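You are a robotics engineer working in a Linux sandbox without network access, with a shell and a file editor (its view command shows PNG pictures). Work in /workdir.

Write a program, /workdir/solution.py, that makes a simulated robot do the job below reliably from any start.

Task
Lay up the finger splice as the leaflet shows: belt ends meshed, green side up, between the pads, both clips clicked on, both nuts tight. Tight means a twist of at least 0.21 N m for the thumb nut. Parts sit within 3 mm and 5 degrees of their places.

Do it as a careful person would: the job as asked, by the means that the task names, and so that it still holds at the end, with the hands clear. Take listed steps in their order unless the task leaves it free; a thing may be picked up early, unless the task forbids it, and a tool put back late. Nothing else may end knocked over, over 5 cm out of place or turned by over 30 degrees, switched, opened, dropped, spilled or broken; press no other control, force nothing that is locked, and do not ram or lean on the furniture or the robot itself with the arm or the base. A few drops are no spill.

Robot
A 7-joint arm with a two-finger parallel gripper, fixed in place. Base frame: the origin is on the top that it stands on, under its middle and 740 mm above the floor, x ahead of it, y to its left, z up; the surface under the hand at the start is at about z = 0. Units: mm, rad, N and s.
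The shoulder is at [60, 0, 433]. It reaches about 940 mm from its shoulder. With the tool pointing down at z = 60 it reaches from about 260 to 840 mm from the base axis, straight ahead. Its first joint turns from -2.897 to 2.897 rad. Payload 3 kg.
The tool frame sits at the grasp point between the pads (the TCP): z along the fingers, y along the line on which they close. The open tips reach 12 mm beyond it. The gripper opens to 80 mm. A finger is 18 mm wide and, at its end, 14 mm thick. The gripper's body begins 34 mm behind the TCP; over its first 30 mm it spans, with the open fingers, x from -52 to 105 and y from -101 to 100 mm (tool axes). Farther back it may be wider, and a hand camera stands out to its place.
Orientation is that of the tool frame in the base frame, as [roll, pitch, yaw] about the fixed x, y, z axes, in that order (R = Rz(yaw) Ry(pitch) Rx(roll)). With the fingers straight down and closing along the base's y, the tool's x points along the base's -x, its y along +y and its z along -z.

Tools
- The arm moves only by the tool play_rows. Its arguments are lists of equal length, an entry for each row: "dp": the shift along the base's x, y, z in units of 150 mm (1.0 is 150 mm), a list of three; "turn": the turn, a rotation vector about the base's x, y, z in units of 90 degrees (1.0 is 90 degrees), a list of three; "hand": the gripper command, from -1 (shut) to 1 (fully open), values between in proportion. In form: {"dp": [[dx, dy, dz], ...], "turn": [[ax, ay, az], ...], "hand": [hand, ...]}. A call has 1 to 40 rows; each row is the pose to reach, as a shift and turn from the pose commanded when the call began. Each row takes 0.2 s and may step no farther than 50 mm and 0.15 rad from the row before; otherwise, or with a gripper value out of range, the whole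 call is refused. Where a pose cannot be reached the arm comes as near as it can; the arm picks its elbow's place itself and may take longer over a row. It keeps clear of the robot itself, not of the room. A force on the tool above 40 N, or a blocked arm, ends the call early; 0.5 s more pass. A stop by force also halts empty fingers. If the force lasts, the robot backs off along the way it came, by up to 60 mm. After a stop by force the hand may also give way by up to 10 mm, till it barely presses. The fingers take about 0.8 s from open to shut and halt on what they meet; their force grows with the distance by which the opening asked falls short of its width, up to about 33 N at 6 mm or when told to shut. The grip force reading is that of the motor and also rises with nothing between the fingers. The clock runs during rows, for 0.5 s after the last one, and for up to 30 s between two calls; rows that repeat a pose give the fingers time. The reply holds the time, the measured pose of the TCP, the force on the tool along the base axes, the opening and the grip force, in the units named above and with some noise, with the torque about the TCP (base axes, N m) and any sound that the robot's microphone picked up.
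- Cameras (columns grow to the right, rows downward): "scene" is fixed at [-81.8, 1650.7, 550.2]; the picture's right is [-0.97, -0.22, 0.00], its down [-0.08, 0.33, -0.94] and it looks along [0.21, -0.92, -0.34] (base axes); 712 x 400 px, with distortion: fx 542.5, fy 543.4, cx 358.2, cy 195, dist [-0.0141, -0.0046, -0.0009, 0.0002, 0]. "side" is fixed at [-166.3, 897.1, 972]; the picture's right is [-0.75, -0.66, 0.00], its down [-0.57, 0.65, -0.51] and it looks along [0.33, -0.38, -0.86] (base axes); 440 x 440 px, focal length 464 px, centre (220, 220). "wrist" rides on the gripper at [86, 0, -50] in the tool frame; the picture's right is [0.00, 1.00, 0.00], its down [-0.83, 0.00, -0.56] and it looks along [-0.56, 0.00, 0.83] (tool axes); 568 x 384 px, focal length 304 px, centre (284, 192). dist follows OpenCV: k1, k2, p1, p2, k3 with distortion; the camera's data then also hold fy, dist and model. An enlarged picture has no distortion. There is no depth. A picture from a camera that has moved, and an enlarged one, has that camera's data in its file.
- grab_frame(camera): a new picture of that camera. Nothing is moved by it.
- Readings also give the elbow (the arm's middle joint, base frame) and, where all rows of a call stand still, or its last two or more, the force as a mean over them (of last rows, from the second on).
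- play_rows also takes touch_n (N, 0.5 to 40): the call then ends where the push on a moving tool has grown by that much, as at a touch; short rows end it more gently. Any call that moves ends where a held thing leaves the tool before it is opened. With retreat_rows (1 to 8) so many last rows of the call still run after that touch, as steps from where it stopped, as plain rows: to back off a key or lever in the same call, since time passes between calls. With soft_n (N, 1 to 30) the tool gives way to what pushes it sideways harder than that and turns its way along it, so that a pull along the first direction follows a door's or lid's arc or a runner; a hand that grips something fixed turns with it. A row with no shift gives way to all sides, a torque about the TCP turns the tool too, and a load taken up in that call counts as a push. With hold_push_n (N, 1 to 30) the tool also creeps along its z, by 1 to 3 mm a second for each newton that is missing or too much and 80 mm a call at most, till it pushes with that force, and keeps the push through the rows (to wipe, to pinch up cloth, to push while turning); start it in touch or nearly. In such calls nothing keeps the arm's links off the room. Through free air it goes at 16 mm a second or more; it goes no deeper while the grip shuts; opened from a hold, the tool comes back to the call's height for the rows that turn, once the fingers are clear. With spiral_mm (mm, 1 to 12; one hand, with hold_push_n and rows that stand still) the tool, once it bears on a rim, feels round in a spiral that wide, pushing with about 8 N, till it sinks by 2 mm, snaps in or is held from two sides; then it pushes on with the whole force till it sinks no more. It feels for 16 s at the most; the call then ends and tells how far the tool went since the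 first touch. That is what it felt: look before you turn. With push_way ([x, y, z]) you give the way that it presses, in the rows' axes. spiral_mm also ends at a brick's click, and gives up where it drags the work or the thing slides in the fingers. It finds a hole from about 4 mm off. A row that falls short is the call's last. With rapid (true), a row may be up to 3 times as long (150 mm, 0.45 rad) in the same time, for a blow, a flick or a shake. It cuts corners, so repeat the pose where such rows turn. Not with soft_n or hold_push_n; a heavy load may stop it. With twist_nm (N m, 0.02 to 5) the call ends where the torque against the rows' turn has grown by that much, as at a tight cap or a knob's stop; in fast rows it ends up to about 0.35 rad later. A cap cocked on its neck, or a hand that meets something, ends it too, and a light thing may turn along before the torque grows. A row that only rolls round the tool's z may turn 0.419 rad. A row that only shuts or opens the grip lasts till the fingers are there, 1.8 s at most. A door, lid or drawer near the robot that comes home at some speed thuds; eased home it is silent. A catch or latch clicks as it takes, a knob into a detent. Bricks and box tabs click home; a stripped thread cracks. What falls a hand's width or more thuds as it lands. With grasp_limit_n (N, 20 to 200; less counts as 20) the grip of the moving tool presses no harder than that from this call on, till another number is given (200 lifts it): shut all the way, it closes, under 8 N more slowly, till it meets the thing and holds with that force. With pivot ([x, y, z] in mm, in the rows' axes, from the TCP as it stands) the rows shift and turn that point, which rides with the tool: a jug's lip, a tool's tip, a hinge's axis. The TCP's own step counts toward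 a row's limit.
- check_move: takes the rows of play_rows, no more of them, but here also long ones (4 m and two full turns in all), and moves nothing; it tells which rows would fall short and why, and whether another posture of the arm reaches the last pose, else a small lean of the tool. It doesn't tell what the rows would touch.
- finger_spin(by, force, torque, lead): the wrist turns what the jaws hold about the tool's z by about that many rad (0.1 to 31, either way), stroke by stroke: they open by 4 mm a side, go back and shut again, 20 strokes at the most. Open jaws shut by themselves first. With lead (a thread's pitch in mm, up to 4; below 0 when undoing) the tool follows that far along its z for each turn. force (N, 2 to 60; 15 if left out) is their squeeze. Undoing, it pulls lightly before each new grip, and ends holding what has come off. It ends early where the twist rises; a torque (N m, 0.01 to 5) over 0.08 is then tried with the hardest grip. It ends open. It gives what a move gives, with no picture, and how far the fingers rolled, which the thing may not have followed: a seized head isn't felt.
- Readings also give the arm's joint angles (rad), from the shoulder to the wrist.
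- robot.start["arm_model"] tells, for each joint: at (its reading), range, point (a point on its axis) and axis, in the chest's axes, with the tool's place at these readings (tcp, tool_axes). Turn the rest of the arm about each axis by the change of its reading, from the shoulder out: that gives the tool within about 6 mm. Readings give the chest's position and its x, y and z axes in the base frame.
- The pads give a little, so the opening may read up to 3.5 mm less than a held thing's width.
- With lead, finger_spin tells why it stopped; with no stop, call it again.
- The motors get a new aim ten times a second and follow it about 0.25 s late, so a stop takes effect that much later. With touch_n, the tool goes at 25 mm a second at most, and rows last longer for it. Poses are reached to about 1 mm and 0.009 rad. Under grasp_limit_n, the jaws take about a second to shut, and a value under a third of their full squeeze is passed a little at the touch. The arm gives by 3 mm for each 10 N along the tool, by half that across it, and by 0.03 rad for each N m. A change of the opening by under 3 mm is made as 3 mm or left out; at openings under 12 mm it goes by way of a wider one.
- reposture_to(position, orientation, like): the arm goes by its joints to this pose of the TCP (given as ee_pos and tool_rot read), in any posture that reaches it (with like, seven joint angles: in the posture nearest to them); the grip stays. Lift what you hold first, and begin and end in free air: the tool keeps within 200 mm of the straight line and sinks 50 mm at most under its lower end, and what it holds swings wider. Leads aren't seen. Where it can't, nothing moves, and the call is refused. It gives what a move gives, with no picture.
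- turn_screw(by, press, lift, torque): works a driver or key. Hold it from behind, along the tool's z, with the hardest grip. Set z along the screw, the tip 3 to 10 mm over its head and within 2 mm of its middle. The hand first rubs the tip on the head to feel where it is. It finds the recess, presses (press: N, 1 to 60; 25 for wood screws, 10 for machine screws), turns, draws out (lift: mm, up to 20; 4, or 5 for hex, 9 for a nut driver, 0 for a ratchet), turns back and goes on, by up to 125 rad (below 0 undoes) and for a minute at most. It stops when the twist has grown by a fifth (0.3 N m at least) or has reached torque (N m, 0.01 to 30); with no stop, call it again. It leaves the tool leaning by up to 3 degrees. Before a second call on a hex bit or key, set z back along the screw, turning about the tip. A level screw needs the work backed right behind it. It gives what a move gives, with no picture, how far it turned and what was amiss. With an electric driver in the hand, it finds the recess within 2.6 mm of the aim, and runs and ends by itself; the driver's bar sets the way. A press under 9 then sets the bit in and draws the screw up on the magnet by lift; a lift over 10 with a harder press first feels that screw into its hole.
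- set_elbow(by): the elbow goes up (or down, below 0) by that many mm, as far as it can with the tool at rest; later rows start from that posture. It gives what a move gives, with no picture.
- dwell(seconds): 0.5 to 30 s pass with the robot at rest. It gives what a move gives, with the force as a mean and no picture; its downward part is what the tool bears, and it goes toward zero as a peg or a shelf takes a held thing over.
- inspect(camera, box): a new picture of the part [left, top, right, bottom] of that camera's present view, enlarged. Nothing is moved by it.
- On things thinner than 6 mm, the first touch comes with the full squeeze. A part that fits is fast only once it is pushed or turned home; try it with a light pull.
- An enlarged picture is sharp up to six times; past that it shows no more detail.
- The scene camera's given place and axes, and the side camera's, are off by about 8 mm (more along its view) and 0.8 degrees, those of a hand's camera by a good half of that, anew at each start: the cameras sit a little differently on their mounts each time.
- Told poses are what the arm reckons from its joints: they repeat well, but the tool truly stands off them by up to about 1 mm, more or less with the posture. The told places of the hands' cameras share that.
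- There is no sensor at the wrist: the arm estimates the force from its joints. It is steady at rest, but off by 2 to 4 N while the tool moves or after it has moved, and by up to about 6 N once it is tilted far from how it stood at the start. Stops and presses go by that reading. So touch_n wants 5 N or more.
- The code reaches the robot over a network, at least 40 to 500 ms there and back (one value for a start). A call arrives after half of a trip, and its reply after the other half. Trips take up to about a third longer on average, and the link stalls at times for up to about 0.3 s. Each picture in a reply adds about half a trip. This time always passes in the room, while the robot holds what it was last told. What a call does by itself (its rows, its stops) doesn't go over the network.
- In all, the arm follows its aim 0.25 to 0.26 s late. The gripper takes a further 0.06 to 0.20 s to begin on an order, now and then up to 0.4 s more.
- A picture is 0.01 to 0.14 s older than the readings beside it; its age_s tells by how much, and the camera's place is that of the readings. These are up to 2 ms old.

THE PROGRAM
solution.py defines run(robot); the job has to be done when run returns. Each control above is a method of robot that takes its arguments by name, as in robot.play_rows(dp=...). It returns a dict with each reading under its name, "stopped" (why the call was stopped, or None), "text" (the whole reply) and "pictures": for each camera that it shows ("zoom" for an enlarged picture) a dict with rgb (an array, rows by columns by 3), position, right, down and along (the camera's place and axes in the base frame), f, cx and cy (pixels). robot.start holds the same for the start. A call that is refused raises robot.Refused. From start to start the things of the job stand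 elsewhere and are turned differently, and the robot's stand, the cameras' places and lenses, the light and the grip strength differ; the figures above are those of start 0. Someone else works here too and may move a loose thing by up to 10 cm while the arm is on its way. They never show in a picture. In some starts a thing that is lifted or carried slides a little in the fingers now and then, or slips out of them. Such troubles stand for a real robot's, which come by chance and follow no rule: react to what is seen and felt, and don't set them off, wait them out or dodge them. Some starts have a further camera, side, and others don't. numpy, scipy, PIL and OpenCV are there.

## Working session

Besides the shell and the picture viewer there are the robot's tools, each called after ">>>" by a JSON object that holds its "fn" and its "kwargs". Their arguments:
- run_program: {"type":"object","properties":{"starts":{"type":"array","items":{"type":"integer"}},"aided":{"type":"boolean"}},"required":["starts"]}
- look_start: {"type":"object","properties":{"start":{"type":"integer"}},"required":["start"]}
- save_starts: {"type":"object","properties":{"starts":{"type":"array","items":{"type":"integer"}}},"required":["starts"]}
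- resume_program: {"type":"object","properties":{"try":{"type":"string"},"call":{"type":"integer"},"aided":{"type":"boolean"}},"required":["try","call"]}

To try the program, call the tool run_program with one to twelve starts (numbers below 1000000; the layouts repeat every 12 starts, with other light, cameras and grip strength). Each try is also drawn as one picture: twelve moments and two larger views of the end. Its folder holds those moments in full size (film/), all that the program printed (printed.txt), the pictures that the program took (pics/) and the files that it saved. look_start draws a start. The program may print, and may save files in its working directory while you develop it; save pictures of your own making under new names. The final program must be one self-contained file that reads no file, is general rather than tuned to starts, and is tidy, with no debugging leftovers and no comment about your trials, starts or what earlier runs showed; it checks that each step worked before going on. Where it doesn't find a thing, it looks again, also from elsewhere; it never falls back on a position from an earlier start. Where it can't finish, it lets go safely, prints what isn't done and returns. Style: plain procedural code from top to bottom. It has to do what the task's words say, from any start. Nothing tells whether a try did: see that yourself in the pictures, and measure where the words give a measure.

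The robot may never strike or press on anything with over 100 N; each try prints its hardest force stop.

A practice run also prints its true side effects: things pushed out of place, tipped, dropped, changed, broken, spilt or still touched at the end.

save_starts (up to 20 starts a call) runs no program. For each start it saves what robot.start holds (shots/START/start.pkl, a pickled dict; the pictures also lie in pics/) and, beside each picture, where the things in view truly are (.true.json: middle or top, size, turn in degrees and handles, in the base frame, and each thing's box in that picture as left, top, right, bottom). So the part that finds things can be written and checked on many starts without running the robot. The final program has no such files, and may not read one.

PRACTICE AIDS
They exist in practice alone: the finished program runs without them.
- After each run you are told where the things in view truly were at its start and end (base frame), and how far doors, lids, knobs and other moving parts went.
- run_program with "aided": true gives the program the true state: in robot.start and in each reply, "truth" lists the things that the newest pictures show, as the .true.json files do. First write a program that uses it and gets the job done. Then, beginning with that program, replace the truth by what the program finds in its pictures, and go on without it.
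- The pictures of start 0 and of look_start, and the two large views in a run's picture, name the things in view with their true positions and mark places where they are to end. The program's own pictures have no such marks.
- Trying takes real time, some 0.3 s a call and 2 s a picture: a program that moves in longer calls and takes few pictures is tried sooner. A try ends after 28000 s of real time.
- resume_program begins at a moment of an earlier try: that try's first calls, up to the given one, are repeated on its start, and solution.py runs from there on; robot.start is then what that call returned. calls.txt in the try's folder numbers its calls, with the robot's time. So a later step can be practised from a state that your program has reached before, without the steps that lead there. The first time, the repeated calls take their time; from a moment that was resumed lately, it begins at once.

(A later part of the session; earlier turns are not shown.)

```bash
cd /workdir; cat src/c_arm.py src/d_survey.py
```

```text
# ---------------------------------------------------------------- the arm

SHOULDER = np.array([60.0, 0.0, 433.0])
DOWN = np.diag([-1.0, 1.0, -1.0])
YAW_LIMITS = (-125, 235)


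def heading(yaw, pitch=0.0):
    """Tool axes with the camera looking towards yaw; a positive pitch leans the fingers that way too."""
    return turn(y=-pitch, z=yaw) @ DOWN


def backed(tool, length):
    return tool @ frame((0, 0, -length))


def polar(tool):
    """A tool pose as the arm feels it: radius, azimuth, height, two leans and the wrist's yaw."""
    flat = tool[:2, 3] - SHOULDER[:2]
    axes = turn(z=-bearing(flat)) @ tool[:3, :3] @ DOWN
    tilt = np.arccos(np.clip(axes[2, 2], -1, 1))
    lean = np.cross((0, 0, 1), axes[:, 2]) / np.sinc(tilt / np.pi)
    yaw = bearing(Rotation.from_rotvec(-lean).apply(axes[:, 0]))
    return np.array([norm(flat), bearing(flat), tool[2, 3], lean[0], lean[1], (yaw - YAW_LIMITS[0]) % 360 + YAW_LIMITS[0]])


def from_polar(values):
    radius, azimuth, height, lean_x, lean_y, yaw = values
    axes = Rotation.from_rotvec((lean_x, lean_y, 0)).as_matrix() @ heading(yaw)
    return frame(SHOULDER * (1, 1, 0), turn(z=azimuth)) @ frame((radius, 0, height), axes)


def strain(tool):
    """How awkward a tool pose is for the arm; infinite where the wrist is plainly out of reach."""
    local = carry(inv(backed(tool, 207)), SHOULDER)
    stretch = np.hypot(local[2], norm(local[:2]) - 88)
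    if not 235 < stretch < 719:
        return np.inf
    return max(0, stretch - 700) / 6 + max(0, 290 - stretch) / 20 + max(0, abs(polar(tool)[5] - 45) - 115) / 30


def note(cell, reply):
    cell['tool'] = frame(reply['ee_pos'], Rotation.from_euler('xyz', reply['tool_rot']).as_matrix())
    cell['opening'], cell['reply'] = reply['grip_width'], reply
    return reply


def spaced(keys, length, angle=0.13):
    """Poses on straight lines through the keys, in steps no greater than this."""
    poses = []
    for start, end in zip(keys, keys[1:]):
        step = offset(end, start)
        count = max(1, int(np.ceil(max(norm(step[:3]) / length, norm(step[3:]) / angle))))
        poses += [nudge(start, step * (k + 1) / count) for k in range(count)]
    return poses


def as_rows(cell, poses):
    steps = np.array([offset(pose, cell['aim']) for pose in poses])
    for before, step in zip(steps, steps[1:]):
        if norm(step[3:] - before[3:]) > np.pi:
            step[3:] *= 1 - 2 * np.pi / norm(step[3:])
    return dict(dp=(steps[:, :3] / 150).tolist(), turn=(steps[:, 3:] / (np.pi / 2)).tolist(), hand=[cell['hand']] * len(poses))


def move(cell, keys, length=40.0, **options):
    """Moves the tool through these poses, so many mm to a row. Tells whether it went all the way unstopped."""
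    poses = spaced([cell['aim']] + keys + keys[-1:], length)
    while poses:
        batch, poses = poses[:24], poses[24:]
        reply = note(cell, cell['robot'].play_rows(**as_rows(cell, batch), **options))
        error = offset(cell['tool'], batch[-1])
        arrived = not reply['stopped'] and norm(error[:3]) < 6 and norm(error[3:]) < 0.06
        cell['aim'] = batch[-1] if arrived else cell['tool']
        if not arrived:
            return False
    return True


def set_opening(cell, opening):
    """The opening that the fingers take from the next move on."""
    cell['hand'] = float(np.clip(opening / 40 - 1, -1, 1))


def work_fingers(cell, opening):
    set_opening(cell, opening)
    note(cell, cell['robot'].play_rows(**as_rows(cell, [cell['aim']] * 5)))


def in_reach(cell, keys):
    return 'fall short' not in cell['robot'].check_move(**as_rows(cell, keys))['text']


def reposture(cell, tool):
    """Goes to a pose in free air by the joints, which also brings the elbow back on top."""
    _, azimuth, _, _, _, yaw = polar(tool)
    like = [np.radians(azimuth), 0.0, 0.0, 2.1, 0.0, 1.2, -np.radians(yaw)]
    reply = note(cell, cell['robot'].reposture_to(
        position=tool[:3, 3].tolist(), orientation=Rotation.from_matrix(tool[:3, :3]).as_euler('xyz').tolist(), like=like))
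    cell['aim'] = cell['tool'] if reply['stopped'] else tool


def look(cell):
    return make_view(cell, cell['robot'].grab_frame(camera='wrist')['pictures']['wrist'])


# ---------------------------------------------------------------- keeping clear

def gap(one, other):
    """About how far apart two things (model, pose) are, up to 30 mm."""
    least = 30.0
    for (model, pose), (solid, place) in ((one, other), (other, one)):
        points = carry(inv(place) @ pose, model['points'])
        for corners, planes in zip(solid['solids'], solid['faces']):
            near = points[((points > corners.min(0) - least) & (points < corners.max(0) + least)).all(1)]
            if len(near):
                least = min(least, distance([planes], near).min())
    return least


def is_clear(thing, things, margin):
    """Whether a thing keeps this far from the bench and the others; from the tall ones it keeps farther."""
    model, pose = thing
    if carry(pose, model['corners'])[:, 2].min() < min(margin, 1.0):
        return False
    for other, place in things:
        apart = norm(carry(pose, model['middle']) - carry(place, other['middle'])) - model['radius'] - other['radius']
        if apart < 30 and gap(thing, (other, place)) < (12 if other is STAND or other is LEAFLET else margin):
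            return False
    return True


def surroundings(cell, but=None):
    """All that the hand has to keep clear of, as (model, pose)."""
    return fixtures(cell) + [(SHAPES[part['kind']], part['pose']) for part in cell['loose'] if part is not but]


def route(start, goal, height):
    """Key poses of a way that rises to this height, swings round the shoulder and sinks to the goal."""
    first, last = polar(start), polar(goal)
    swing = np.abs(last - first)[[1, 5]].max()
    for end in (first, last):
        end[2] = max(end[2], height)
        end[0] = max(end[0], 300) if swing > 15 else end[0]
    count = 1 + int(max(swing / 20, norm(start[:3, 3] - goal[:3, 3]) / 120))
    return [from_polar(first + (last - first) * k / count) for k in range(count + 1)] + [goal]


def travel(cell, goal):
    """Takes the hand, with what it holds, to the goal by the lowest way that is clear."""
    things = surroundings(cell)
    moving = [(hand_shape(round(cell['opening'])), np.eye(4))]
    moving += [(SHAPES[cell['held']['kind']], cell['held']['pose'])] if cell['held'] else []
    for height in (0, 80, 100, 120, 150, 200, 260, 330):
        keys = route(cell['aim'], goal, height)
        if all(is_clear((model, tool @ pose), things, 8) for tool in keys[:1] + spaced(keys[:-1], 20, 0.2) for model, pose in moving):
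            return move(cell, keys)
    return False
# ---------------------------------------------------------------- getting to know the cell

def high_view(cell, azimuth, radius=270, pitch=-17):
    """A picture from high up, looking out along an azimuth, with the fingers shut out of the way."""
    set_opening(cell, 0)
    if cell['tool'][2, 3] < 400:
        top = polar(cell['aim'])
        top[0], top[2] = np.clip(top[0], 300, 650), 420
        move(cell, [raised(cell['aim'], 30), from_polar(top)])
    camera = SHOULDER * (1, 1, 0) + turn(z=azimuth) @ (radius, 0, 670)
    axes = heading(azimuth, pitch)
    reposture(cell, frame(camera - axes @ cell['mount'][:3, 3], axes))
    return look(cell)


def aimed_at(cell, target, yaw, pitch, away):
    """The tool pose that has the target in the middle of the picture, so far away."""
    axes = heading(yaw, pitch)
    return frame(target - axes @ carry(cell['mount'], (0, 0, away)), axes)


def solve_mount(cell, told_mount, sightings):
    """How the camera truly sits on the hand, and where the jig stands, from the jig's pose in several views."""
    def misfit(values):
        mount, jig = nudge(told_mount, values[:6]), nudge(cell['jig'], values[6:])
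        errors = [offset(tool @ mount @ seen, jig) / ((1, 1, 1, 0.012, 0.012, 0.003) * np.array(norm(seen[:3, 3]) / 700))
                  for tool, seen in sightings]
        return np.r_[np.ravel(errors), values[:6] / (6, 6, 6, 0.01, 0.01, 0.01), jig[2] / (0.003, 0.003, np.inf, 0.6)]

    values = least_squares(misfit, np.zeros(12), x_scale='jac').x
    cell['mount'], cell['jig'] = nudge(told_mount, values[:6]), nudge(cell['jig'], values[6:])


def sight_jig(cell, view, reaches):
    slack = (10, 10, 10, 0.02, 0.02, 0.02)
    pose, _ = fit(JIG_FOOT, cell['jig'], [view], slack, reaches, cell['tall'])
    pose, support = fit(JIG, pose, [view], slack, (3, 2, 2), cell['tall'])
    return [(view['tool'], inv(view['pose']) @ pose)] if support > 0.45 else []


def calibrate(cell):
    """Views the jig from several sides and distances, to correct the told place of the camera."""
    told_mount, sightings = cell['mount'], []
    for x, y, yaw, pitch, away in ((0, 0, 0, -30, 420), (0, 30, 90, -10, 300), (-40, 0, 150, 10, 260), (60, 0, 90, -25, 170),
                                   (0, -30, -80, -30, 330), (-50, 0, -90, 5, 170), (0, 0, 0, 0, 200)):
        tool = aimed_at(cell, carry(cell['jig'], (x, y, 25)), bearing(cell['jig'][:, 0]) + yaw, pitch, away)
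        if strain(tool) < 2 and is_clear((hand_shape(0), tool), fixtures(cell), 15) and travel(cell, tool):
            view = look(cell)
            sightings += sight_jig(cell, view, (10, 6, 4) if len(sightings) < 2 else (6, 4))
            solve_mount(cell, told_mount, sightings)
            cell['views'] += [view] if away > 250 else []
    if len(sightings) < 3:
        raise RuntimeError('the jig could not be measured')
    for view in cell['views']:
        view['pose'] = view['tool'] @ cell['mount']


def list_parts(cell, kind, views):
    """Replaces what is known of the loose parts of one kind by what these views show."""
    found = distinct(kind, [sighting for view in views for sighting in spot_parts(cell, view, kind)])
    cell['loose'] = [part for part in cell['loose'] if part['kind'] != kind]
    cell['loose'] += [dict(kind=kind, pose=pose) for _, pose in found[:cell['wanted'].count(kind)]]


def survey(cell):
    """Finds the jig, the leaflet and the loose parts, and calibrates the camera."""
    side = 1 if cell['tool'][1, 3] > 0 else -1
    cell['views'] = [high_view(cell, side * azimuth) for azimuth in (64, 21, -22, -65)]
    jig = find_jig(cell['views'])
    if jig is None:
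        cell['views'] += [high_view(cell, side * azimuth, 330, -27) for azimuth in (-100, -45, 0, 45, 100)]
        jig = find_jig(cell['views'])
    if jig is None:
        raise RuntimeError('the jig was not found')
    cell['jig'], cell['white'] = jig, bench_colour(cell['views'])
    leaflet = find_leaflet(cell, cell['views'])
    cell['tall'] += [] if leaflet is None else [(LEAFLET, leaflet)]
    calibrate(cell)
    if leaflet is not None:
        cell['tall'][-1] = LEAFLET, fit(LEAFLET, leaflet, cell['views'], (10, 10, 1, 0.002, 0.002, 0.05), (6, 4, 3))[0]
        if carry(inv(cell['jig']), leaflet[:3, 3])[1] > 0:
            cell['jig'] = cell['jig'] @ frame(axes=turn(z=180))
    for kind in SHAPES:
        list_parts(cell, kind, cell['views'])
```

```bash
cd /workdir; cat src/e_plan.py src/f_job.py
```

```text
# ---------------------------------------------------------------- choosing a grasp

# Where the fingers may take a part: the point between the pads, the part's axis along which they close,
# the width there, and a cost. Grips that cost 10 or more only serve to move a part, not to lay it in.
GRIPS = {
    'pad': [((0, y, 0), 0, 56, abs(y) / 5) for y in (0, -9, 9)] + [((x, 0, 0), 1, 40, 10 + abs(x) / 10) for x in (0, -16, 16)],
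    'belt': [((x, 0, 0), 1, 40, abs(x + 6) / 20) for x in (-6, 9, 23, -25)] + [((x, 0, 0), 1, 40, 12) for x in (38, -62)],
    'clip': [((0, 0, 7.5), 1, 34, 0), ((0, 0, -4), 1, 72, 10), ((0, 0, 13.5), 1, 34, 12), ((0, 0, 7.5), 0, 18, 10)]
            + [((0, y, 0), 2, 29, 10 + abs(y) / 10) for y in (0, -9, 9)] + [((0, y, -4), 2, 9, 13) for y in (-29, 29)]
            + [((0, y, -4), 0, 17.4, 13) for y in (-29, 29)],
    'plate': [((0, y, 0), 0, 50, abs(y) / 8) for y in (0, -18, 18)] + [((0, y, 0), 0, 50, 12) for y in (-40, 40)],
    'nut': [((0, 0, 3), 1, 30, 0)],
}
# The turns that leave a part looking the same.
SYMMETRIES = {
    'pad': [turn(x=x, z=z) for x in (0, 180) for z in (0, 180)],
    'belt': [turn()],
    'clip': [turn(z=z) for z in (0, 180)],
    'plate': [turn(x=x, z=z) for x in (0, 180) for z in (0, 180)],
    'nut': [turn(z=z) for z in range(0, 360, 30)],
}
# How far the finger tips stay above a part's underside, and the most the hand may lean when it lays the part in.
TIP_HEIGHT = {'pad': 4.5, 'belt': -3.5, 'clip': 2.0, 'plate': 2.5, 'nut': 3.5}
LEAN = {'pad': 12, 'belt': 22, 'clip': 12, 'plate': 12, 'nut': 3}
STAND_OFF = 95.0


def lean(pose):
    return np.degrees(np.arccos(min(1.0, abs(pose[2, 2]))))


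def underside(kind, pose):
    return carry(pose, SHAPES[kind]['corners'])[:, 2].min()


def grasps(kind, pose):
    """All ways to take a part as it lies, as dicts of the tool pose, the width, the opening and a cost."""
    upright = np.abs(pose[2, :3]).argmax()
    down = -pose[:3, upright] * np.sign(pose[2, upright])
    bottom = (carry(pose, SHAPES[kind]['corners']) @ down).max()
    tip_height = max(TIP_HEIGHT[kind], (1.2 if kind == 'belt' else 2.0) - underside(kind, pose))
    result = []
    for (point, axis, width, cost), spin in itertools.product(GRIPS[kind], SYMMETRIES[kind] if kind == 'nut' else (turn(), -turn())):
        closing = pose[:3, :3] @ spin[:, axis]
        if abs(closing @ down) > 0.1:
            continue
        for pitch in (0, 5, 10, 15, 20, 25, 30, 35, -5, -10, -20, -30, -38, -45, -52):
            axes = np.c_[np.cross(closing, down), closing, down] @ turn(y=-pitch)
            place = carry(pose, point) - 4.5 * axes[:, 2]
            tips = carry(frame(place, axes), [(-9, 0, 12), (9, 0, 12)])
            place -= down * max(0, (tips @ down).max() - bottom + tip_height)
            result.append(dict(tool=frame(place, axes), width=width, cost=cost + abs(pitch) / 12, final=cost < 10))
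    return result


def roomy_opening(cell, part, grasp):
    """The widest of a few openings with which the hand can come down on this grasp, or None."""
    things, own = surroundings(cell, part), (SHAPES[part['kind']], part['pose'])
    if gap((hand_shape(round(grasp['width']) + 3), grasp['tool']), own) < 0.3:
        return None
    for spare in (22, 14, 8):
        hand = hand_shape(min(80, round(grasp['width']) + spare))
        if all(is_clear((hand, backed(grasp['tool'], back)), things, 1.5) for back in (0, 15, 40, STAND_OFF)):
            return min(80, grasp['width'] + spare)
    return None


def seated_tools(cell, kind, seat, held, width):
    """The tool poses that put a part, held so, in its seat without the hand meeting anything; easiest first."""
    tools = [cell['jig'] @ seat @ frame(axes=symmetry) @ inv(held) for symmetry in SYMMETRIES[kind]]
    tools = sorted((tool for tool in tools if tool[2, 2] < 0 and lean(tool) < LEAN[kind] and strain(tool) < np.inf),
                   key=lambda tool: strain(tool) + abs(polar(tool)[5] - 45) / 200)
    hand = hand_shape(round(width) + 2)
    return (tool for tool in tools if is_clear((hand, tool), fixtures(cell), 0.3))


def is_bare(cell, place):
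    """Whether the pictures show bare bench around this place."""
    ring = place + np.array([(r * np.cos(a), r * np.sin(a), 0) for r in (20, 45, 70) for a in np.arange(12) * np.pi / 6])
    for view in cell['views']:
        pixels = project(view, ring)
        if in_picture(view, pixels).all():
            colours = sample(view['rgb'], pixels[None])[0] / cell['white']
            if np.mean((colours.min(1) > 0.55) & (np.ptp(colours, axis=1) < 0.12)) > 0.95:
                return True
    return False


def spare_places(cell):
    """Places on the bench beside the jig where a part can be set down and taken anew."""
    places = [carry(cell['jig'], (x, y, 0)) * (1, 1, 0) for y in (185, 145, -150) for x in (20, 90, -50, 160, -120)]
    return [place for place in places if 370 < norm(place[:2] - SHOULDER[:2]) < 700 and is_bare(cell, place)]


def resting_tools(cell, part, held, width, axes):
    """Tool poses that set a held part down on a spare place, turned so but for its yaw; easiest first."""
    kind = part['kind']
    things = surroundings(cell, part)
    resting = [frame((0, 0, -underside(kind, frame(axes=axes))), turn(z=yaw) @ axes) for yaw in range(0, 360, 30)]
    hand = hand_shape(min(80, round(width) + 14))
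    if carry(resting[0] @ inv(held), hand['corners'])[:, 2].min() < 1.0:
        return
    for place in cell['spare']:
        poses = sorted((frame(place) @ pose for pose in resting), key=lambda pose: abs(polar(pose @ inv(held))[5] - 45))
        for pose in poses[:8]:
            tool = pose @ inv(held)
            if strain(tool) < 1 and is_clear((SHAPES[kind], raised(pose, 2)), things, 28) and is_clear((hand, tool), things, 8):
                yield tool


def ways_to_rest(kind, pose, tool):
    """How a part taken with this tool pose may be turned to rest on the bench, as (axes, whether it is then right side up).

    Turning about the closing axis, it may also be left a few degrees short, from where it settles by itself.
    """
    level = np.abs(pose[2, :3]).argmax()
    up = pose[:3, level] * np.sign(pose[2, level])
    flat = Rotation.align_vectors([(0, 0, 1)], [up])[0].as_matrix()
    either_side = kind in ('pad', 'plate')
    ways = []
    for angle in (0, 90, -90, 82, -82):
        axes = Rotation.from_rotvec(flat @ tool[:3, 1] * np.radians(angle)).as_matrix() @ flat @ pose[:3, :3]
        now, then = (abs(z) if either_side else z for z in (pose[2, 2], axes[2, 2]))
        if angle == 0 or (then > now + 0.4 and kind != 'belt'):
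            ways.append((axes, angle != 0))
    return ways[1:] + ways[:1]


def choose_grasp(cell, part, seat, tried):
    """The best grasp: one that lays the part in at once, else one that rights it, else one that brings it within easy reach."""
    kind, pose = part['kind'], part['pose']
    options = [dict(grasp, cost=grasp['cost'] + strain(grasp['tool'])) for grasp in grasps(kind, pose)]
    options = sorted((grasp for grasp in options if grasp['cost'] < np.inf), key=lambda grasp: grasp['cost'])
    options = [grasp for grasp in options if all(norm(offset(grasp['tool'], tool) * (1, 1, 1, 60, 60, 60)) > 4 for tool in tried)]
    for aim in ('seat', 'right', 'move'):
        checks = 0
        for grasp in options if aim == 'seat' else sorted(options, key=lambda grasp: grasp['cost'] - 10 * (not grasp['final'])):
            held = inv(grasp['tool']) @ pose
            if aim == 'seat':
                goals = seated_tools(cell, kind, seat, held, grasp['width']) if grasp['final'] else ()
            else:
                ways = [axes for axes, righted in ways_to_rest(kind, pose, grasp['tool']) if righted == (aim == 'right')]
                goals = (tool for axes in ways for tool in resting_tools(cell, part, held, grasp['width'], axes))
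            if next(iter(goals), None) is None:
                continue
            if 'opening' not in grasp:
                opening, above = roomy_opening(cell, part, grasp), backed(grasp['tool'], STAND_OFF)
                checks += opening is not None
                grasp['opening'] = opening and in_reach(cell, route(cell['aim'], above, 200) + [grasp['tool']]) and opening
            if grasp['opening']:
                return dict(grasp, held=held)
            if checks >= 14:
                break
    return None
# ---------------------------------------------------------------- taking a part

def search(cell, kind):
    """Looks for a loose part of this kind from high up, from one place after another."""
    middle = polar(cell['jig'])[1]
    for azimuth, radius, pitch in ((0, 270, -17), (-45, 270, -17), (22, 400, -12), (-22, 400, -12), (45, 270, -17),
                                   (-90, 270, -22), (90, 270, -22), (0, 330, -35), (-55, 330, -35)):
        list_parts(cell, kind, [high_view(cell, np.clip(middle + azimuth, -130, 130), radius, pitch)])
        if any(part['kind'] == kind for part in cell['loose']):
            return
    raise RuntimeError(f'no {kind} was found')


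def look_again(cell, part):
    """Finds the part anew from close by. Tells whether it is in sight; if so, its pose is brought up to date."""
    kind, view = part['kind'], look(cell)
    found = [pose for _, pose in spot_parts(cell, view, kind)]
    others = [other for other in cell['loose'] if other['kind'] == kind and other is not part]
    if not found:
        return False
    found.sort(key=lambda pose: norm(pose[:2, 3] - part['pose'][:2, 3]))
    for other, pose in zip(others, found[1:]):
        other['pose'] = pose
    if len(found) == 1 and others and norm(found[0][:2, 3] - others[0]['pose'][:2, 3]) < 20:
        forget(cell, others[0])
    part['pose'] = same_way(kind, found[0], part['pose'])
    return True


def same_way(kind, pose, like):
    """Of the poses that look the same, the one that is turned most like this other one."""
    return min((pose @ frame(axes=symmetry) for symmetry in SYMMETRIES[kind]), key=lambda same: norm(offset(same, like)[3:]))


def forget(cell, part):
    cell['loose'] = [other for other in cell['loose'] if other is not part]


def tidy_elbow(cell, goal):
    """Where the elbow has swung out to the side, brings it back up on the way to the goal."""
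    elbow = np.array(cell['reply']['elbow']) - SHOULDER
    if abs((turn(z=-polar(cell['tool'])[1]) @ elbow)[1]) > 90:
        here, there = polar(cell['aim']), polar(goal)
        high = [from_polar((np.clip(end[0], 380, 600), end[1], 360, 0, 0, np.clip(end[5], -100, 190))) for end in (here, there)]
        if travel(cell, high[0]):
            reposture(cell, high[1])


def approach(cell, part, seat, tried):
    """Brings the open hand in front of the part, and follows it if it lies otherwise than thought. Gives the grasp."""
    for _ in range(5):
        grasp, planned = choose_grasp(cell, part, seat, tried), part['pose']
        if grasp is None:
            return None
        above = backed(grasp['tool'], STAND_OFF)
        tidy_elbow(cell, above)
        set_opening(cell, 80)
        if not travel(cell, above):
            tried.append(grasp['tool'])
            continue
        if not look_again(cell, part):
            return None
        moved = offset(part['pose'], planned)
        if norm(moved[:3]) < 15 and norm(moved[3:]) < 0.3:
            grasp = choose_grasp(cell, part, seat, tried)
            if grasp is not None and norm(offset(backed(grasp['tool'], STAND_OFF), above) * (1, 1, 1, 60, 60, 60)) < 35:
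                return grasp
    return None


def is_holding(cell):
    return -5 < cell['opening'] - cell['held']['width'] < 3


def pick_up(cell, part, grasp):
    """Closes in on the part, grips and lifts it. Tells whether it is in the hand."""
    tool = grasp['tool']
    set_opening(cell, grasp['opening'])
    if move(cell, [backed(tool, 60), backed(tool, 24)], 20) and move(cell, [tool], 4, touch_n=10):
        work_fingers(cell, 0)
        cell['held'] = dict(kind=part['kind'], pose=grasp['held'], width=grasp['width'])
        if is_holding(cell) and move(cell, [raised(tool, 15), raised(backed(tool, 45), 15)], 12) and is_holding(cell):
            forget(cell, part)
            return True
    cell['held'] = None
    work_fingers(cell, grasp['opening'])
    move(cell, [backed(cell['aim'], 60)], 15)
    return False


def check_hold(cell, view):
    """Measures how the part sits between the fingers. Tells whether it was seen there."""
    held, tool = cell['held'], view['tool']
    best = 0.0, None
    for sink, swing in ((0, 0), (4, 0), (-3, 0), (8, 0), (0, 15), (0, -15), (4, 15), (4, -15), (3, 35), (3, -35)):
        guess = raised(tool @ frame(axes=turn(y=swing)) @ held['pose'], -sink)
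        pose, support = fit(SHAPES[held['kind']], guess, [view], (4, 1, 4, 0.02, 0.15, 0.02), (9, 6, 4, 2, 2), axes=tool[:3, :3])
        best = max(best, (support, pose), key=lambda result: result[0])
        if best[0] > 0.75:
            break
    if best[0] > 0.45:
        held['pose'] = inv(tool) @ best[1]
    return best[0] > 0.45


def let_go(cell, spare):
    """Opens the fingers a little and backs away from the part. Gives the pose in which it was left."""
    held, cell['held'] = cell['held'], None
    pose = cell['tool'] @ held['pose']
    work_fingers(cell, held['width'] + spare)
    move(cell, [backed(cell['aim'], 25), backed(cell['aim'], 70)], 12)
    return pose


def set_down(cell):
    """Sets the held part down on a spare place, right side up if the grasp allows, so that it can be taken anew."""
    held = cell['held']
    part = dict(kind=held['kind'], pose=cell['tool'] @ held['pose'])
    for axes, _ in ways_to_rest(held['kind'], part['pose'], cell['tool']):
        for tool in itertools.islice(resting_tools(cell, part, held['pose'], held['width'], axes), 4):
            above = raised(tool, 45)
            if in_reach(cell, route(cell['aim'], above, 120) + [tool]) and travel(cell, above) and is_holding(cell):
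                check_hold(cell, look(cell))
                move(cell, [raised(tool, 12)], 15)
                drop = underside(held['kind'], cell['aim'] @ held['pose'])
                floor = carry(cell['aim'], hand_shape(round(held['width']))['corners'])[:, 2].min()
                move(cell, [raised(cell['aim'], -min(drop, floor - 0.5))], 2.5, touch_n=7)
                cell['loose'].insert(0, dict(part, pose=let_go(cell, 14)))
                return
            if not is_holding(cell):
                return
    raise RuntimeError(f"there is no place to set the {held['kind']} down")


# ---------------------------------------------------------------- laying a part in

# How high above its seat a part hovers, clear of the guides and pins that it has to pass.
HOVER = {'pad': 25.0, 'belt': 22.0, 'clip': 13.0, 'plate': 30.0, 'nut': 18.0}


def local_jig(cell, view, others):
    """The jig's pose as this view shows it, which takes up the arm's own small errors here."""
    pose, support = fit(JIG, cell['jig'], [view], (1, 1, 1, 0.002, 0.002, 0.002), (4, 3, 2, 2), cell['laid'] + others)
    return pose if support > 0.4 else cell['jig']


def line_up(cell, seat, tool):
    """Brings the held part over its seat, by its pose and the jig's in one picture. Gives the tool pose that seats it."""
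    held = cell['held']
    kind = held['kind']
    goal = same_way(kind, cell['jig'] @ seat, tool @ held['pose'])
    seat = inv(cell['jig']) @ goal
    if not travel(cell, raised(tool, max(HOVER[kind], 80 - underside(kind, goal)))):
        return None
    for _ in range(4):
        if not (move(cell, [raised(tool, HOVER[kind])], 12) and is_holding(cell)):
            return None
        view = look(cell)
        if not check_hold(cell, view):
            return None
        before, tool = tool, local_jig(cell, view, [(SHAPES[kind], view['tool'] @ held['pose'])]) @ seat @ inv(held['pose'])
        if norm(offset(tool, before) * (1, 1, 1, 80, 80, 80)) < 2.5:
            return tool
        if next(seated_tools(cell, kind, seat, held['pose'], held['width']), None) is None:
            return None
    return None


def lower(cell, tool, hover):
    """Lowers the held part gently till it touches. Gives how high above its seat it stopped."""
    move(cell, [raised(tool, hover), raised(tool, -1.0)], 2.0, touch_n=10)
    return cell['tool'][2, 3] - tool[2, 3]


def is_seated(cell, kind, seat):
    """Looks whether the part lies in its seat. If it doesn't, it counts as loose again."""
    view = look(cell)
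    goal = local_jig(cell, view, [(SHAPES[kind], cell['jig'] @ seat)]) @ seat
    pose, support = fit(SHAPES[kind], goal, [view], (3, 3, 3, 0.05, 0.05, 0.05), (6, 4, 3, 2), fixtures(cell))
    error = offset(pose, goal)
    log('seated?', kind, error * U, support)
    if support > 0.45 and norm(error[:3]) < 2 and norm(error[3:5]) < 0.05 and (kind == 'nut' or abs(error[5]) < 0.05):
        return True
    cell['loose'].insert(0, dict(kind=kind, pose=pose))
    return False


def press_clip(cell):
    """Pushes the clip down onto its pins. Tells whether it clicked."""
    heard = cell['reply']['text']
    for push in (15, 29):
        if 'click' not in heard:
            heard += note(cell, cell['robot'].play_rows(**as_rows(cell, [cell['aim']] * 10), hold_push_n=push))['text']
            cell['aim'] = cell['tool']
            log(cell['reply']['text'])
    return 'click' in heard


def run_nut_down(cell):
    """Spins the nut down its stud and tightens it. Tells whether it came tight."""
    for _ in range(6):
        reply = note(cell, cell['robot'].finger_spin(by=25, force=20, torque=0.3, lead=1.25))
        cell['aim'] = cell['tool']
        log(reply['text'])
        if reply['stopped']:
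            return True
    return False


def lay_in(cell, seat):
    """Lays the held part in its seat and lets go. Where it won't go in, the part stays in the hand."""
    held = cell['held']
    kind = held['kind']
    for _ in range(3):
        tools = itertools.islice(seated_tools(cell, kind, seat, held['pose'], held['width']), 3)
        tool = next((tool for tool in tools if in_reach(cell, route(cell['aim'], raised(tool, 40), 120) + [tool])), None)
        tool = None if tool is None else line_up(cell, seat, tool)
        if tool is None:
            break
        height = lower(cell, tool, HOVER[kind])
        log('lowered', kind, height, offset(cell['tool'], tool) * U, cell['reply']['text'])
        if kind == 'clip':
            done = height < 6 and press_clip(cell)
        elif kind == 'nut':
            done = height < 15 and run_nut_down(cell)
        else:
            done = height < 1.2
        if done:
            let_go(cell, 6 if kind == 'pad' else 12)
            return is_seated(cell, kind, seat)
        move(cell, [raised(tool, HOVER[kind])], 6)
        if not is_holding(cell):
            break
    if is_holding(cell):
        move(cell, [raised(cell['aim'], max(0, 80 - underside(kind, cell['aim'] @ held['pose'])))], 15)
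    return False


def fit_part(cell, kind, seat):
    """Fetches a part of this kind and lays it in, with as many grasps as that takes."""
    tried = []
    for _ in range(12):
        if not any(part['kind'] == kind for part in cell['loose']):
            search(cell, kind)
        part = next(part for part in cell['loose'] if part['kind'] == kind)
        grasp = approach(cell, part, seat, tried)
        if grasp is None:
            forget(cell, part)
            continue
        if not pick_up(cell, part, grasp):
            continue
        check_hold(cell, look(cell))
        if grasp['final'] and lay_in(cell, seat):
            cell['laid'].append((SHAPES[kind], cell['jig'] @ seat))
            cell['wanted'].remove(kind)
            return
        if cell['held'] and is_holding(cell):
            set_down(cell)
        cell['held'] = None
    raise RuntimeError(f'the {kind} would not go in')


# ---------------------------------------------------------------- the job

# The leaflet's steps: a name, the kind of part, and its seat in the jig's frame.
STEPS = [
    ('lower pad', 'pad', frame((0, 0, 21))),
    ('left belt end', 'belt', frame((66, 0, 28.5), turn(z=180))),
    ('right belt end', 'belt', frame((-66, 0, 28.5))),
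    ('left clip', 'clip', frame((122, 0, 45.5))),
    ('right clip', 'clip', frame((-122, 0, 45.5))),
    ('upper pad', 'pad', frame((0, 0, 36))),
    ('pressure plate', 'plate', frame((0, 0, 47))),
    ('back nut', 'nut', frame((0, -48, 62))),
    ('front nut', 'nut', frame((0, 48, 62))),
]


def run(robot):
    cell = dict(robot=robot, hand=1.0, held=None, loose=[], laid=[], tall=[(STAND, np.eye(4))],
                wanted=[kind for _, kind, _ in STEPS])
    note(cell, robot.start)
    picture = robot.start['pictures']['wrist']
    cell['aim'] = cell['tool']
    cell['mount'] = inv(cell['tool']) @ frame(picture['position'], np.c_[picture['right'], picture['down'], picture['along']])
    try:
        survey(cell)
        cell['spare'] = spare_places(cell)
        for _, kind, seat in STEPS:
            fit_part(cell, kind, seat)
    except (RuntimeError, robot.Refused) as trouble:
        print(f'Stopped: {trouble}. Not done:', ', '.join(name for name, _, _ in STEPS[len(cell['laid']):]))
    move(cell, [raised(cell['aim'], 80)])
```

```bash
cd /workdir; cat dev/tail.py dev/dbg.py dev/truth.py dev/mk.sh dev/cam.py
```

```text
import pickle, time, sys, traceback
np.set_printoptions(precision=2, suppress=True, linewidth=220)
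U = np.r_[1, 1, 1, 57.3, 57.3, 57.3]
DBG = dict(lines=[], log=[], t=0, cell=None, snaps=[])
def log(*a):
    s = ' '.join(f'{x:.2f}' if isinstance(x, float) else str(x) for x in a)
    s = ' | '.join(l for l in s.split('\n') if not l.startswith(('chest', 'elbow', 'joint', 'tool_rot', 'time')))
    DBG['lines'].append(f"[{len(DBG['log'])} {DBG['t']:.0f}s] " + s)
def pp(p):
    return None if p is None else f"{np.round(p[:3,3],1)}{np.round(Rotation.from_matrix(p[:3,:3]).as_euler('xyz',degrees=True),1)}"
class Rec:
    def __init__(self, robot):
        self.robot, self.start, self.Refused = robot, robot.start, robot.Refused
    def __getattr__(self, name):
        def call(**kw):
            try: r = getattr(self.robot, name)(**kw)
            except self.Refused as e:
                log('REFUSED', name, e); DBG['log'].append((name, kw, str(e))); raise
            DBG['log'].append((name, kw, r)); DBG['t'] = r.get('time', DBG['t'])
            if name == 'grab_frame' and DBG['cell']:
                c = DBG['cell']; DBG['snaps'].append((len(DBG['log']), pickle.dumps(light(c))))
            extra = [l for l in r['text'].split('\n') if not l.startswith(('time', 'ee_pos', 'tool_rot', 'ft_', 'grip_', 'grasp_', 'joint', 'elbow', 'chest', 'taken', 'every row', 'mean force'))]
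            if r['stopped'] or extra: log('  !', name, ' / '.join(extra).replace('the force on the tool changed by as much as was asked; the commanded pose now lies on the row', 'TOUCH').replace("'s line, as far along as the tool got", '')[:300], r.get('ft_force', ''))
            return r
        return call
def light(c):
    names = {id(m): k for k, m in dict(SHAPES, STAND=STAND, LEAFLET=LEAFLET).items()}
    d = {k: v for k, v in c.items() if k not in ('robot', 'views', 'reply')}
    for k in ('tall', 'laid'): d[k] = [(names[id(m)], p) for m, p in d[k]]
    return d
def trace(name, show):
    f = globals()[name]
    def g(cell, *a, **k):
        DBG['cell'] = cell; t = time.process_time()
        r = f(cell, *a, **k)
        s = show(cell, r, *a)
        if s is not None: log(name, s, f'({time.process_time()-t:.1f}s)' if time.process_time() - t > 3 else '')
        return r
    globals()[name] = g
trace('note', lambda c, r, *a: None)
trace('survey', lambda c, r: f"jig {pp(c['jig'])} mount {pp(c['mount'])} " + ' '.join(f"{p['kind']}{pp(p['pose'])}" for p in c['loose']))
trace('choose_grasp', lambda c, r, part, *a: f"{part['kind']} " + (f"polar {polar(r['tool'])*[1,1,1,57.3,57.3,1]} w {r['width']} open {r['opening']} cost {r['cost']:.1f} final {r['final']}" if r else 'None'))
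trace('look_again', lambda c, r, part: f"{r} {pp(part['pose'])}")
trace('travel', lambda c, r, g: None if r else f"FAILED to {pp(g)} at {pp(c['tool'])}")
trace('pick_up', lambda c, r, *a: f"{r} opening {c['opening']} held {pp(c['held']['pose']) if c['held'] else ''}")
trace('check_hold', lambda c, r, v: f"{r} {pp(c['held']['pose'])} sup {fit(SHAPES[c['held']['kind']], v['tool'] @ c['held']['pose'], [v], (.01,)*3+(1e-4,)*3, (2,))[1]:.2f}")
trace('local_jig', lambda c, r, *a: f"{offset(r, c['jig']) * U}")
trace('set_down', lambda c, r: pp(c['loose'][0]['pose']) if c['loose'] else '')
trace('search', lambda c, r, k: k)
trace('reposture', lambda c, r, t: None if t[2,3] > 450 else pp(t))
trace('fit_part', lambda c, r, k, s: f'=========== {k} done')
real_run = run
def run(robot):
    try:
        real_run(Rec(robot))
    except Exception:
        log(traceback.format_exc()); print(traceback.format_exc()[-600:])
    finally:
        open('trace.txt', 'w').write('\n'.join(DBG['lines']) + '\n')
        pickle.dump((robot.start, DBG['log'], DBG['snaps']), open('log.pkl', 'wb'))
import sys,glob,pickle,time; sys.path.insert(0,'/workdir/dev')
import core
from core import *
import cam
np.set_printoptions(precision=2,suppress=True,linewidth=200)
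U=core.U=np.r_[1,1,1,57.3,57.3,57.3]
core.log=lambda *a:None
def pp(p): return None if p is None else f"{np.round(p[:3,3],1)}{np.round(Rotation.from_matrix(p[:3,:3]).as_euler('xyz',degrees=True),1)}"
def load(run):
    st,log,snaps=pickle.load(open(glob.glob(f'/workdir/runs/{run}*/log.pkl')[0],'rb'))
    return st,log,dict(snaps)
def snap(L,n):
    st,log,snaps=L
    c=pickle.loads(snaps[n]);M=dict(SHAPES,STAND=STAND,LEAFLET=LEAFLET)
    for k in('tall','laid'): c[k]=[(M[m],p) for m,p in c[k]]
    return c,make_view(c,log[n-1][2]['pictures']['wrist'])
def draw(v,things,k=1,box=None,others=()):
    im=cv2.resize(v['rgb'].astype(np.uint8),None,fx=k,fy=k,interpolation=cv2.INTER_CUBIC)
    for m,p in things:
        for u in project(v,visible_edges(m,p,v,others)[0])*k: im[int(u[1]):int(u[1])+1+(k>2),int(u[0]):int(u[0])+1+(k>2)]=(0,0,255) if m is not JIG else (255,0,255)
    if box: im=im[int(box[1]*k):int(box[3]*k),int(box[0]*k):int(box[2]*k)]
    return im
def show(ims,n=2,scale=1): cam.montage(ims,'/workdir/pics/m.png',n,scale)
import json,glob,numpy as np
KIND={'fingered belt end':'belt','silicone pad':'pad','pressure plate':'plate','hold-down clip':'clip','thumb nut':'nut','leaflet':'leaflet','belt rest':'rest'}
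def truth(s):
    T={}
    for f in glob.glob(f'/workdir/shots/{s%12}/pics/*.true.json'):
        for o in json.load(open(f))['things']:
            T[(KIND[o['name']],tuple(np.round(o['centre']).astype(int)))]=o
    return [(k[0],np.array(o['centre']),o['yaw'],o['tilt']) for k,o in sorted(T.items())]
#!/bin/bash
# builds core.py (clean) and solution.py (clean + optional debug tail)
cd /workdir
python3 - "$1" <<'P'
import sys,glob
t='\n\n'.join(open(f).read() for f in sorted(glob.glob('src/*.py')))
open('dev/core.py','w').write(t)
if sys.argv[1]: t+='\n\n'+open('dev/'+sys.argv[1]).read()
open('solution.py','w').write(t)
P
import json, numpy as np, cv2
from PIL import Image
def load(path):
    d=json.load(open(path.replace('.png','.json')))
    for k in ('position','right','down','along'): d[k]=np.array(d[k],float)
    d['rgb']=np.array(Image.open(path).convert('RGB'))
    return d
def back(c,u,v,z):
    d=c['along']+c['right']*(u-c['cx'])/c['f']+c['down']*(v-c['cy'])/c['f']
    return c['position']+d*(z-c['position'][2])/d[2]
def proj(c,P):
    d=np.array(P,float)-c['position']
    z=d@c['along']
    return np.stack([c['cx']+c['f']*(d@c['right'])/z,c['cy']+c['f']*(d@c['down'])/z],-1)
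def montage(files,out,n=3,scale=1,rot=False):
    ims=[Image.open(f).convert('RGB') if isinstance(f,str) else Image.fromarray(f) for f in files]
    if rot: ims=[i.rotate(180) for i in ims]
    if scale!=1: ims=[i.resize((int(i.size[0]*scale),int(i.size[1]*scale)),Image.LANCZOS) for i in ims]
    w=max(i.size[0] for i in ims);h=max(i.size[1] for i in ims)
    M=Image.new('RGB',(w*n,h*((len(ims)+n-1)//n)))
    for k,i in enumerate(ims): M.paste(i,((k%n)*w,(k//n)*h))
    M.save(out)
from scipy.spatial.transform import Rotation as Rot
def fix(c,t,r):
    M=np.stack([c['right'],c['down'],c['along']],1);c=dict(c)
    c['position']=c['position']+M@t;M=M@Rot.from_rotvec(r).as_matrix()
    c['right'],c['down'],c['along']=M.T
    return c
def rect(c,ctr,yaw,z,w,h,s):
    x,y=np.meshgrid((np.arange(int(w*s))+.5)/s-w/2,h/2-(np.arange(int(h*s))+.5)/s)
    P=np.stack([ctr[0]+x*np.cos(yaw)-y*np.sin(yaw),ctr[1]+x*np.sin(yaw)+y*np.cos(yaw),0*x+z],-1)
    uv=(proj(c,P)-.5).astype(np.float32)
    return cv2.remap(c['rgb'],uv[...,0],uv[...,1],cv2.INTER_CUBIC)
```

```bash
cd /workdir; ls pics runs runs/011_start0 | head -100; cut -c1-260 runs/011_start0/trace.txt | head -40
```

```text
pics:
all_scene.png
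all_side.png
all_wrist.png
m.png
m2.png
m3.png

runs:
002_start1
003_start1
004_start1
005_start1
006_start1
007_start2
008_start0
008_start1
008_start10
008_start11
008_start2
008_start3
008_start4
008_start5
008_start6
008_start7
008_start8
008_start9
009_start12
009_start13
009_start14
009_start15
009_start16
009_start17
009_start18
009_start19
009_start20
009_start21
009_start22
009_start23
010_start1
010_start6
011_start0

runs/011_start0:
calls.txt
film
film.png
log.pkl
pics
printed.txt
solution.py
trace.txt
[11 20s]   ! play_rows None mean force: [-0.98, 0.09, -1.52] [-1.0, -0.3, -1.2]
[13 25s]   ! play_rows None mean force: [-0.69, -0.41, 0.48] [-0.8, -0.4, 0.2]
[15 29s]   ! play_rows None mean force: [-1.18, 0.35, -0.01] [-1.7, 0.6, 0.0]
[17 33s]   ! play_rows None mean force: [0.71, 1.23, -0.5] [1.1, 1.3, -0.3]
[20 40s]   ! play_rows None mean force: [0.91, -0.12, -1.8] [1.2, -0.1, -2.1]
[22 43s]   ! play_rows None mean force: [0.52, 0.9, -1.24] [0.1, 2.0, -1.5]
[24 48s]   ! play_rows None mean force: [0.34, 0.48, 0.1] [0.9, 0.5, -0.1]
[25 48s] survey jig [223.3 444.1  -0.2][-0.3  0.  90.4] mount [ 92.1   5.5 -62.3][-33.8   0.2  90. ] pad[124.1 272.    4.7][ -0.   -0.  141.3] pad[232.9  43.2   4.9][ -0.   -0.  158.8] belt[122.1 710.7  16.2][  0.   -0.1 -51.1] clip[341.8 625.7  13.7][-0.  -0.
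[26 48s] choose_grasp pad polar [288.    75.94  16.93   2.08   4.52 155.41] w 56 open 78 cost 2.2 final True 
[27 61s]   ! play_rows None mean force: [-0.37, -1.38, 0.41] [-0.5, -1.6, -0.6]
[28 66s] reposture [156.6 367.5 360. ][180.    0.   51.3] 
[29 70s]   ! play_rows None mean force: [0.09, 0.3, -0.09] [0.2, 0.2, 0.3]
[30 70s] look_again True [136.9 267.1   3.2][ -0.   -0.  141.3] 
[31 70s] choose_grasp pad polar [286.66  73.21  15.49   1.86   4.6  158.12] w 56 open 78 cost 2.2 final True 
[34 77s]   ! play_rows None mean force: [0.32, 2.43, 1.28] [0.3, 2.6, 1.3]
[35 79s] pick_up True opening 52.8 held [-8.3  0.  13. ][175.   0. -90.] 
[36 79s] check_hold True [-9.9  0.2 11.9][174.5  -0.4 -89.8] sup 0.86 
[39 86s]   ! play_rows None mean force: [-0.66, 0.42, -1.84] [-0.7, 0.0, -1.8]
[40 86s] check_hold True [-10.8   0.5  12.7][174.9  -0.3 -89.8] sup 0.90 
[43 91s]   ! play_rows None mean force: [1.04, 0.48, 0.1] [1.0, 0.4, 0.1]
[44 93s] set_down [ 37.  462.9   4.9][ 0.4 -0.2 51.5] 
[45 93s] choose_grasp pad polar [463.43  92.84  16.37   0.19  -0.44  48.65] w 56 open 78 cost 0.0 final True 
[46 95s]   ! play_rows None mean force: [0.22, 0.48, 0.78] [0.0, 1.0, 0.6]
[47 95s] look_again True [ 35.4 457.5   3.9][-0.   0.  50.9] 
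[48 95s] choose_grasp pad polar [458.15  93.08  15.44  -0.03   0.04  47.84] w 56 open 78 cost 0.0 final True 
[51 102s]   ! play_rows None mean force: [1.39, -0.94, 2.95] [1.5, -0.8, 4.0]
[52 104s] pick_up True opening 52.8 held [ 0.   0.  11.5][-180.    0.  -90.] 
[53 104s] check_hold True [-4.7  0.2 14.5][-177.7   -0.4  -89.9] sup 0.72 
[57 109s] check_hold True [-5.9 -0.  15.7][-175.9   -0.4  -89.9] sup 0.78 
[57 109s] local_jig [0. 0. 0. 0. 0. 0.] 
[59 110s] check_hold True [-5.7 -0.3 15.5][-176.1   -0.5  -90. ] sup 0.77 
[59 110s] local_jig [0. 0. 0. 0. 0. 0.] 
[60 112s]   ! play_rows stopped in row 6: the force on the tool changed by as much as was asked; the commanded pose now lies on the row's line, as far along as the tool got stopped in row 6: the force on the tool changed by as much as was asked; the commanded 
[60 112s] lowered pad 18.02 [ 0.31 -0.16 18.02 -0.13 -0.3  -0.02] time: 112.4 | ee_pos: [228.1, 443.6, 54.7] | ft_force: [-1.1, -1.3, 0.7] | ft_torque: [0.23, 0.0, 0.08] | grip_width: 52.8 | grasp_force: 32.3 | stopped in row 6: the force on the tool changed b
[63 115s]   ! play_rows None mean force: [-1.3, -0.13, -1.04] [-2.0, -0.6, -1.6]
[65 117s] check_hold True [-5.3 -0.2 15.2][-176.4   -0.5  -90.1] sup 0.76 
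[65 117s] local_jig [0. 0. 0. 0. 0. 0.] 
[66 120s]   ! play_rows stopped in row 8: the force on the tool changed by as much as was asked; the commanded pose now lies on the row's line, as far along as the tool got stopped in row 8: the force on the tool changed by as much as was asked; the commanded 
[66 120s] lowered pad 17.69 [-0.63  0.72 17.69  0.01  0.48  0.08] time: 119.6 | ee_pos: [226.9, 444.6, 54.0] | ft_force: [-0.5, -0.2, 0.1] | ft_torque: [-0.09, 0.16, 0.03] | grip_width: 52.8 | grasp_force: 32.0 | stopped in row 8: the force on the tool changed
[69 122s]   ! play_rows None mean force: [1.12, 0.36, 1.27] [1.3, 0.8, 1.4]
```

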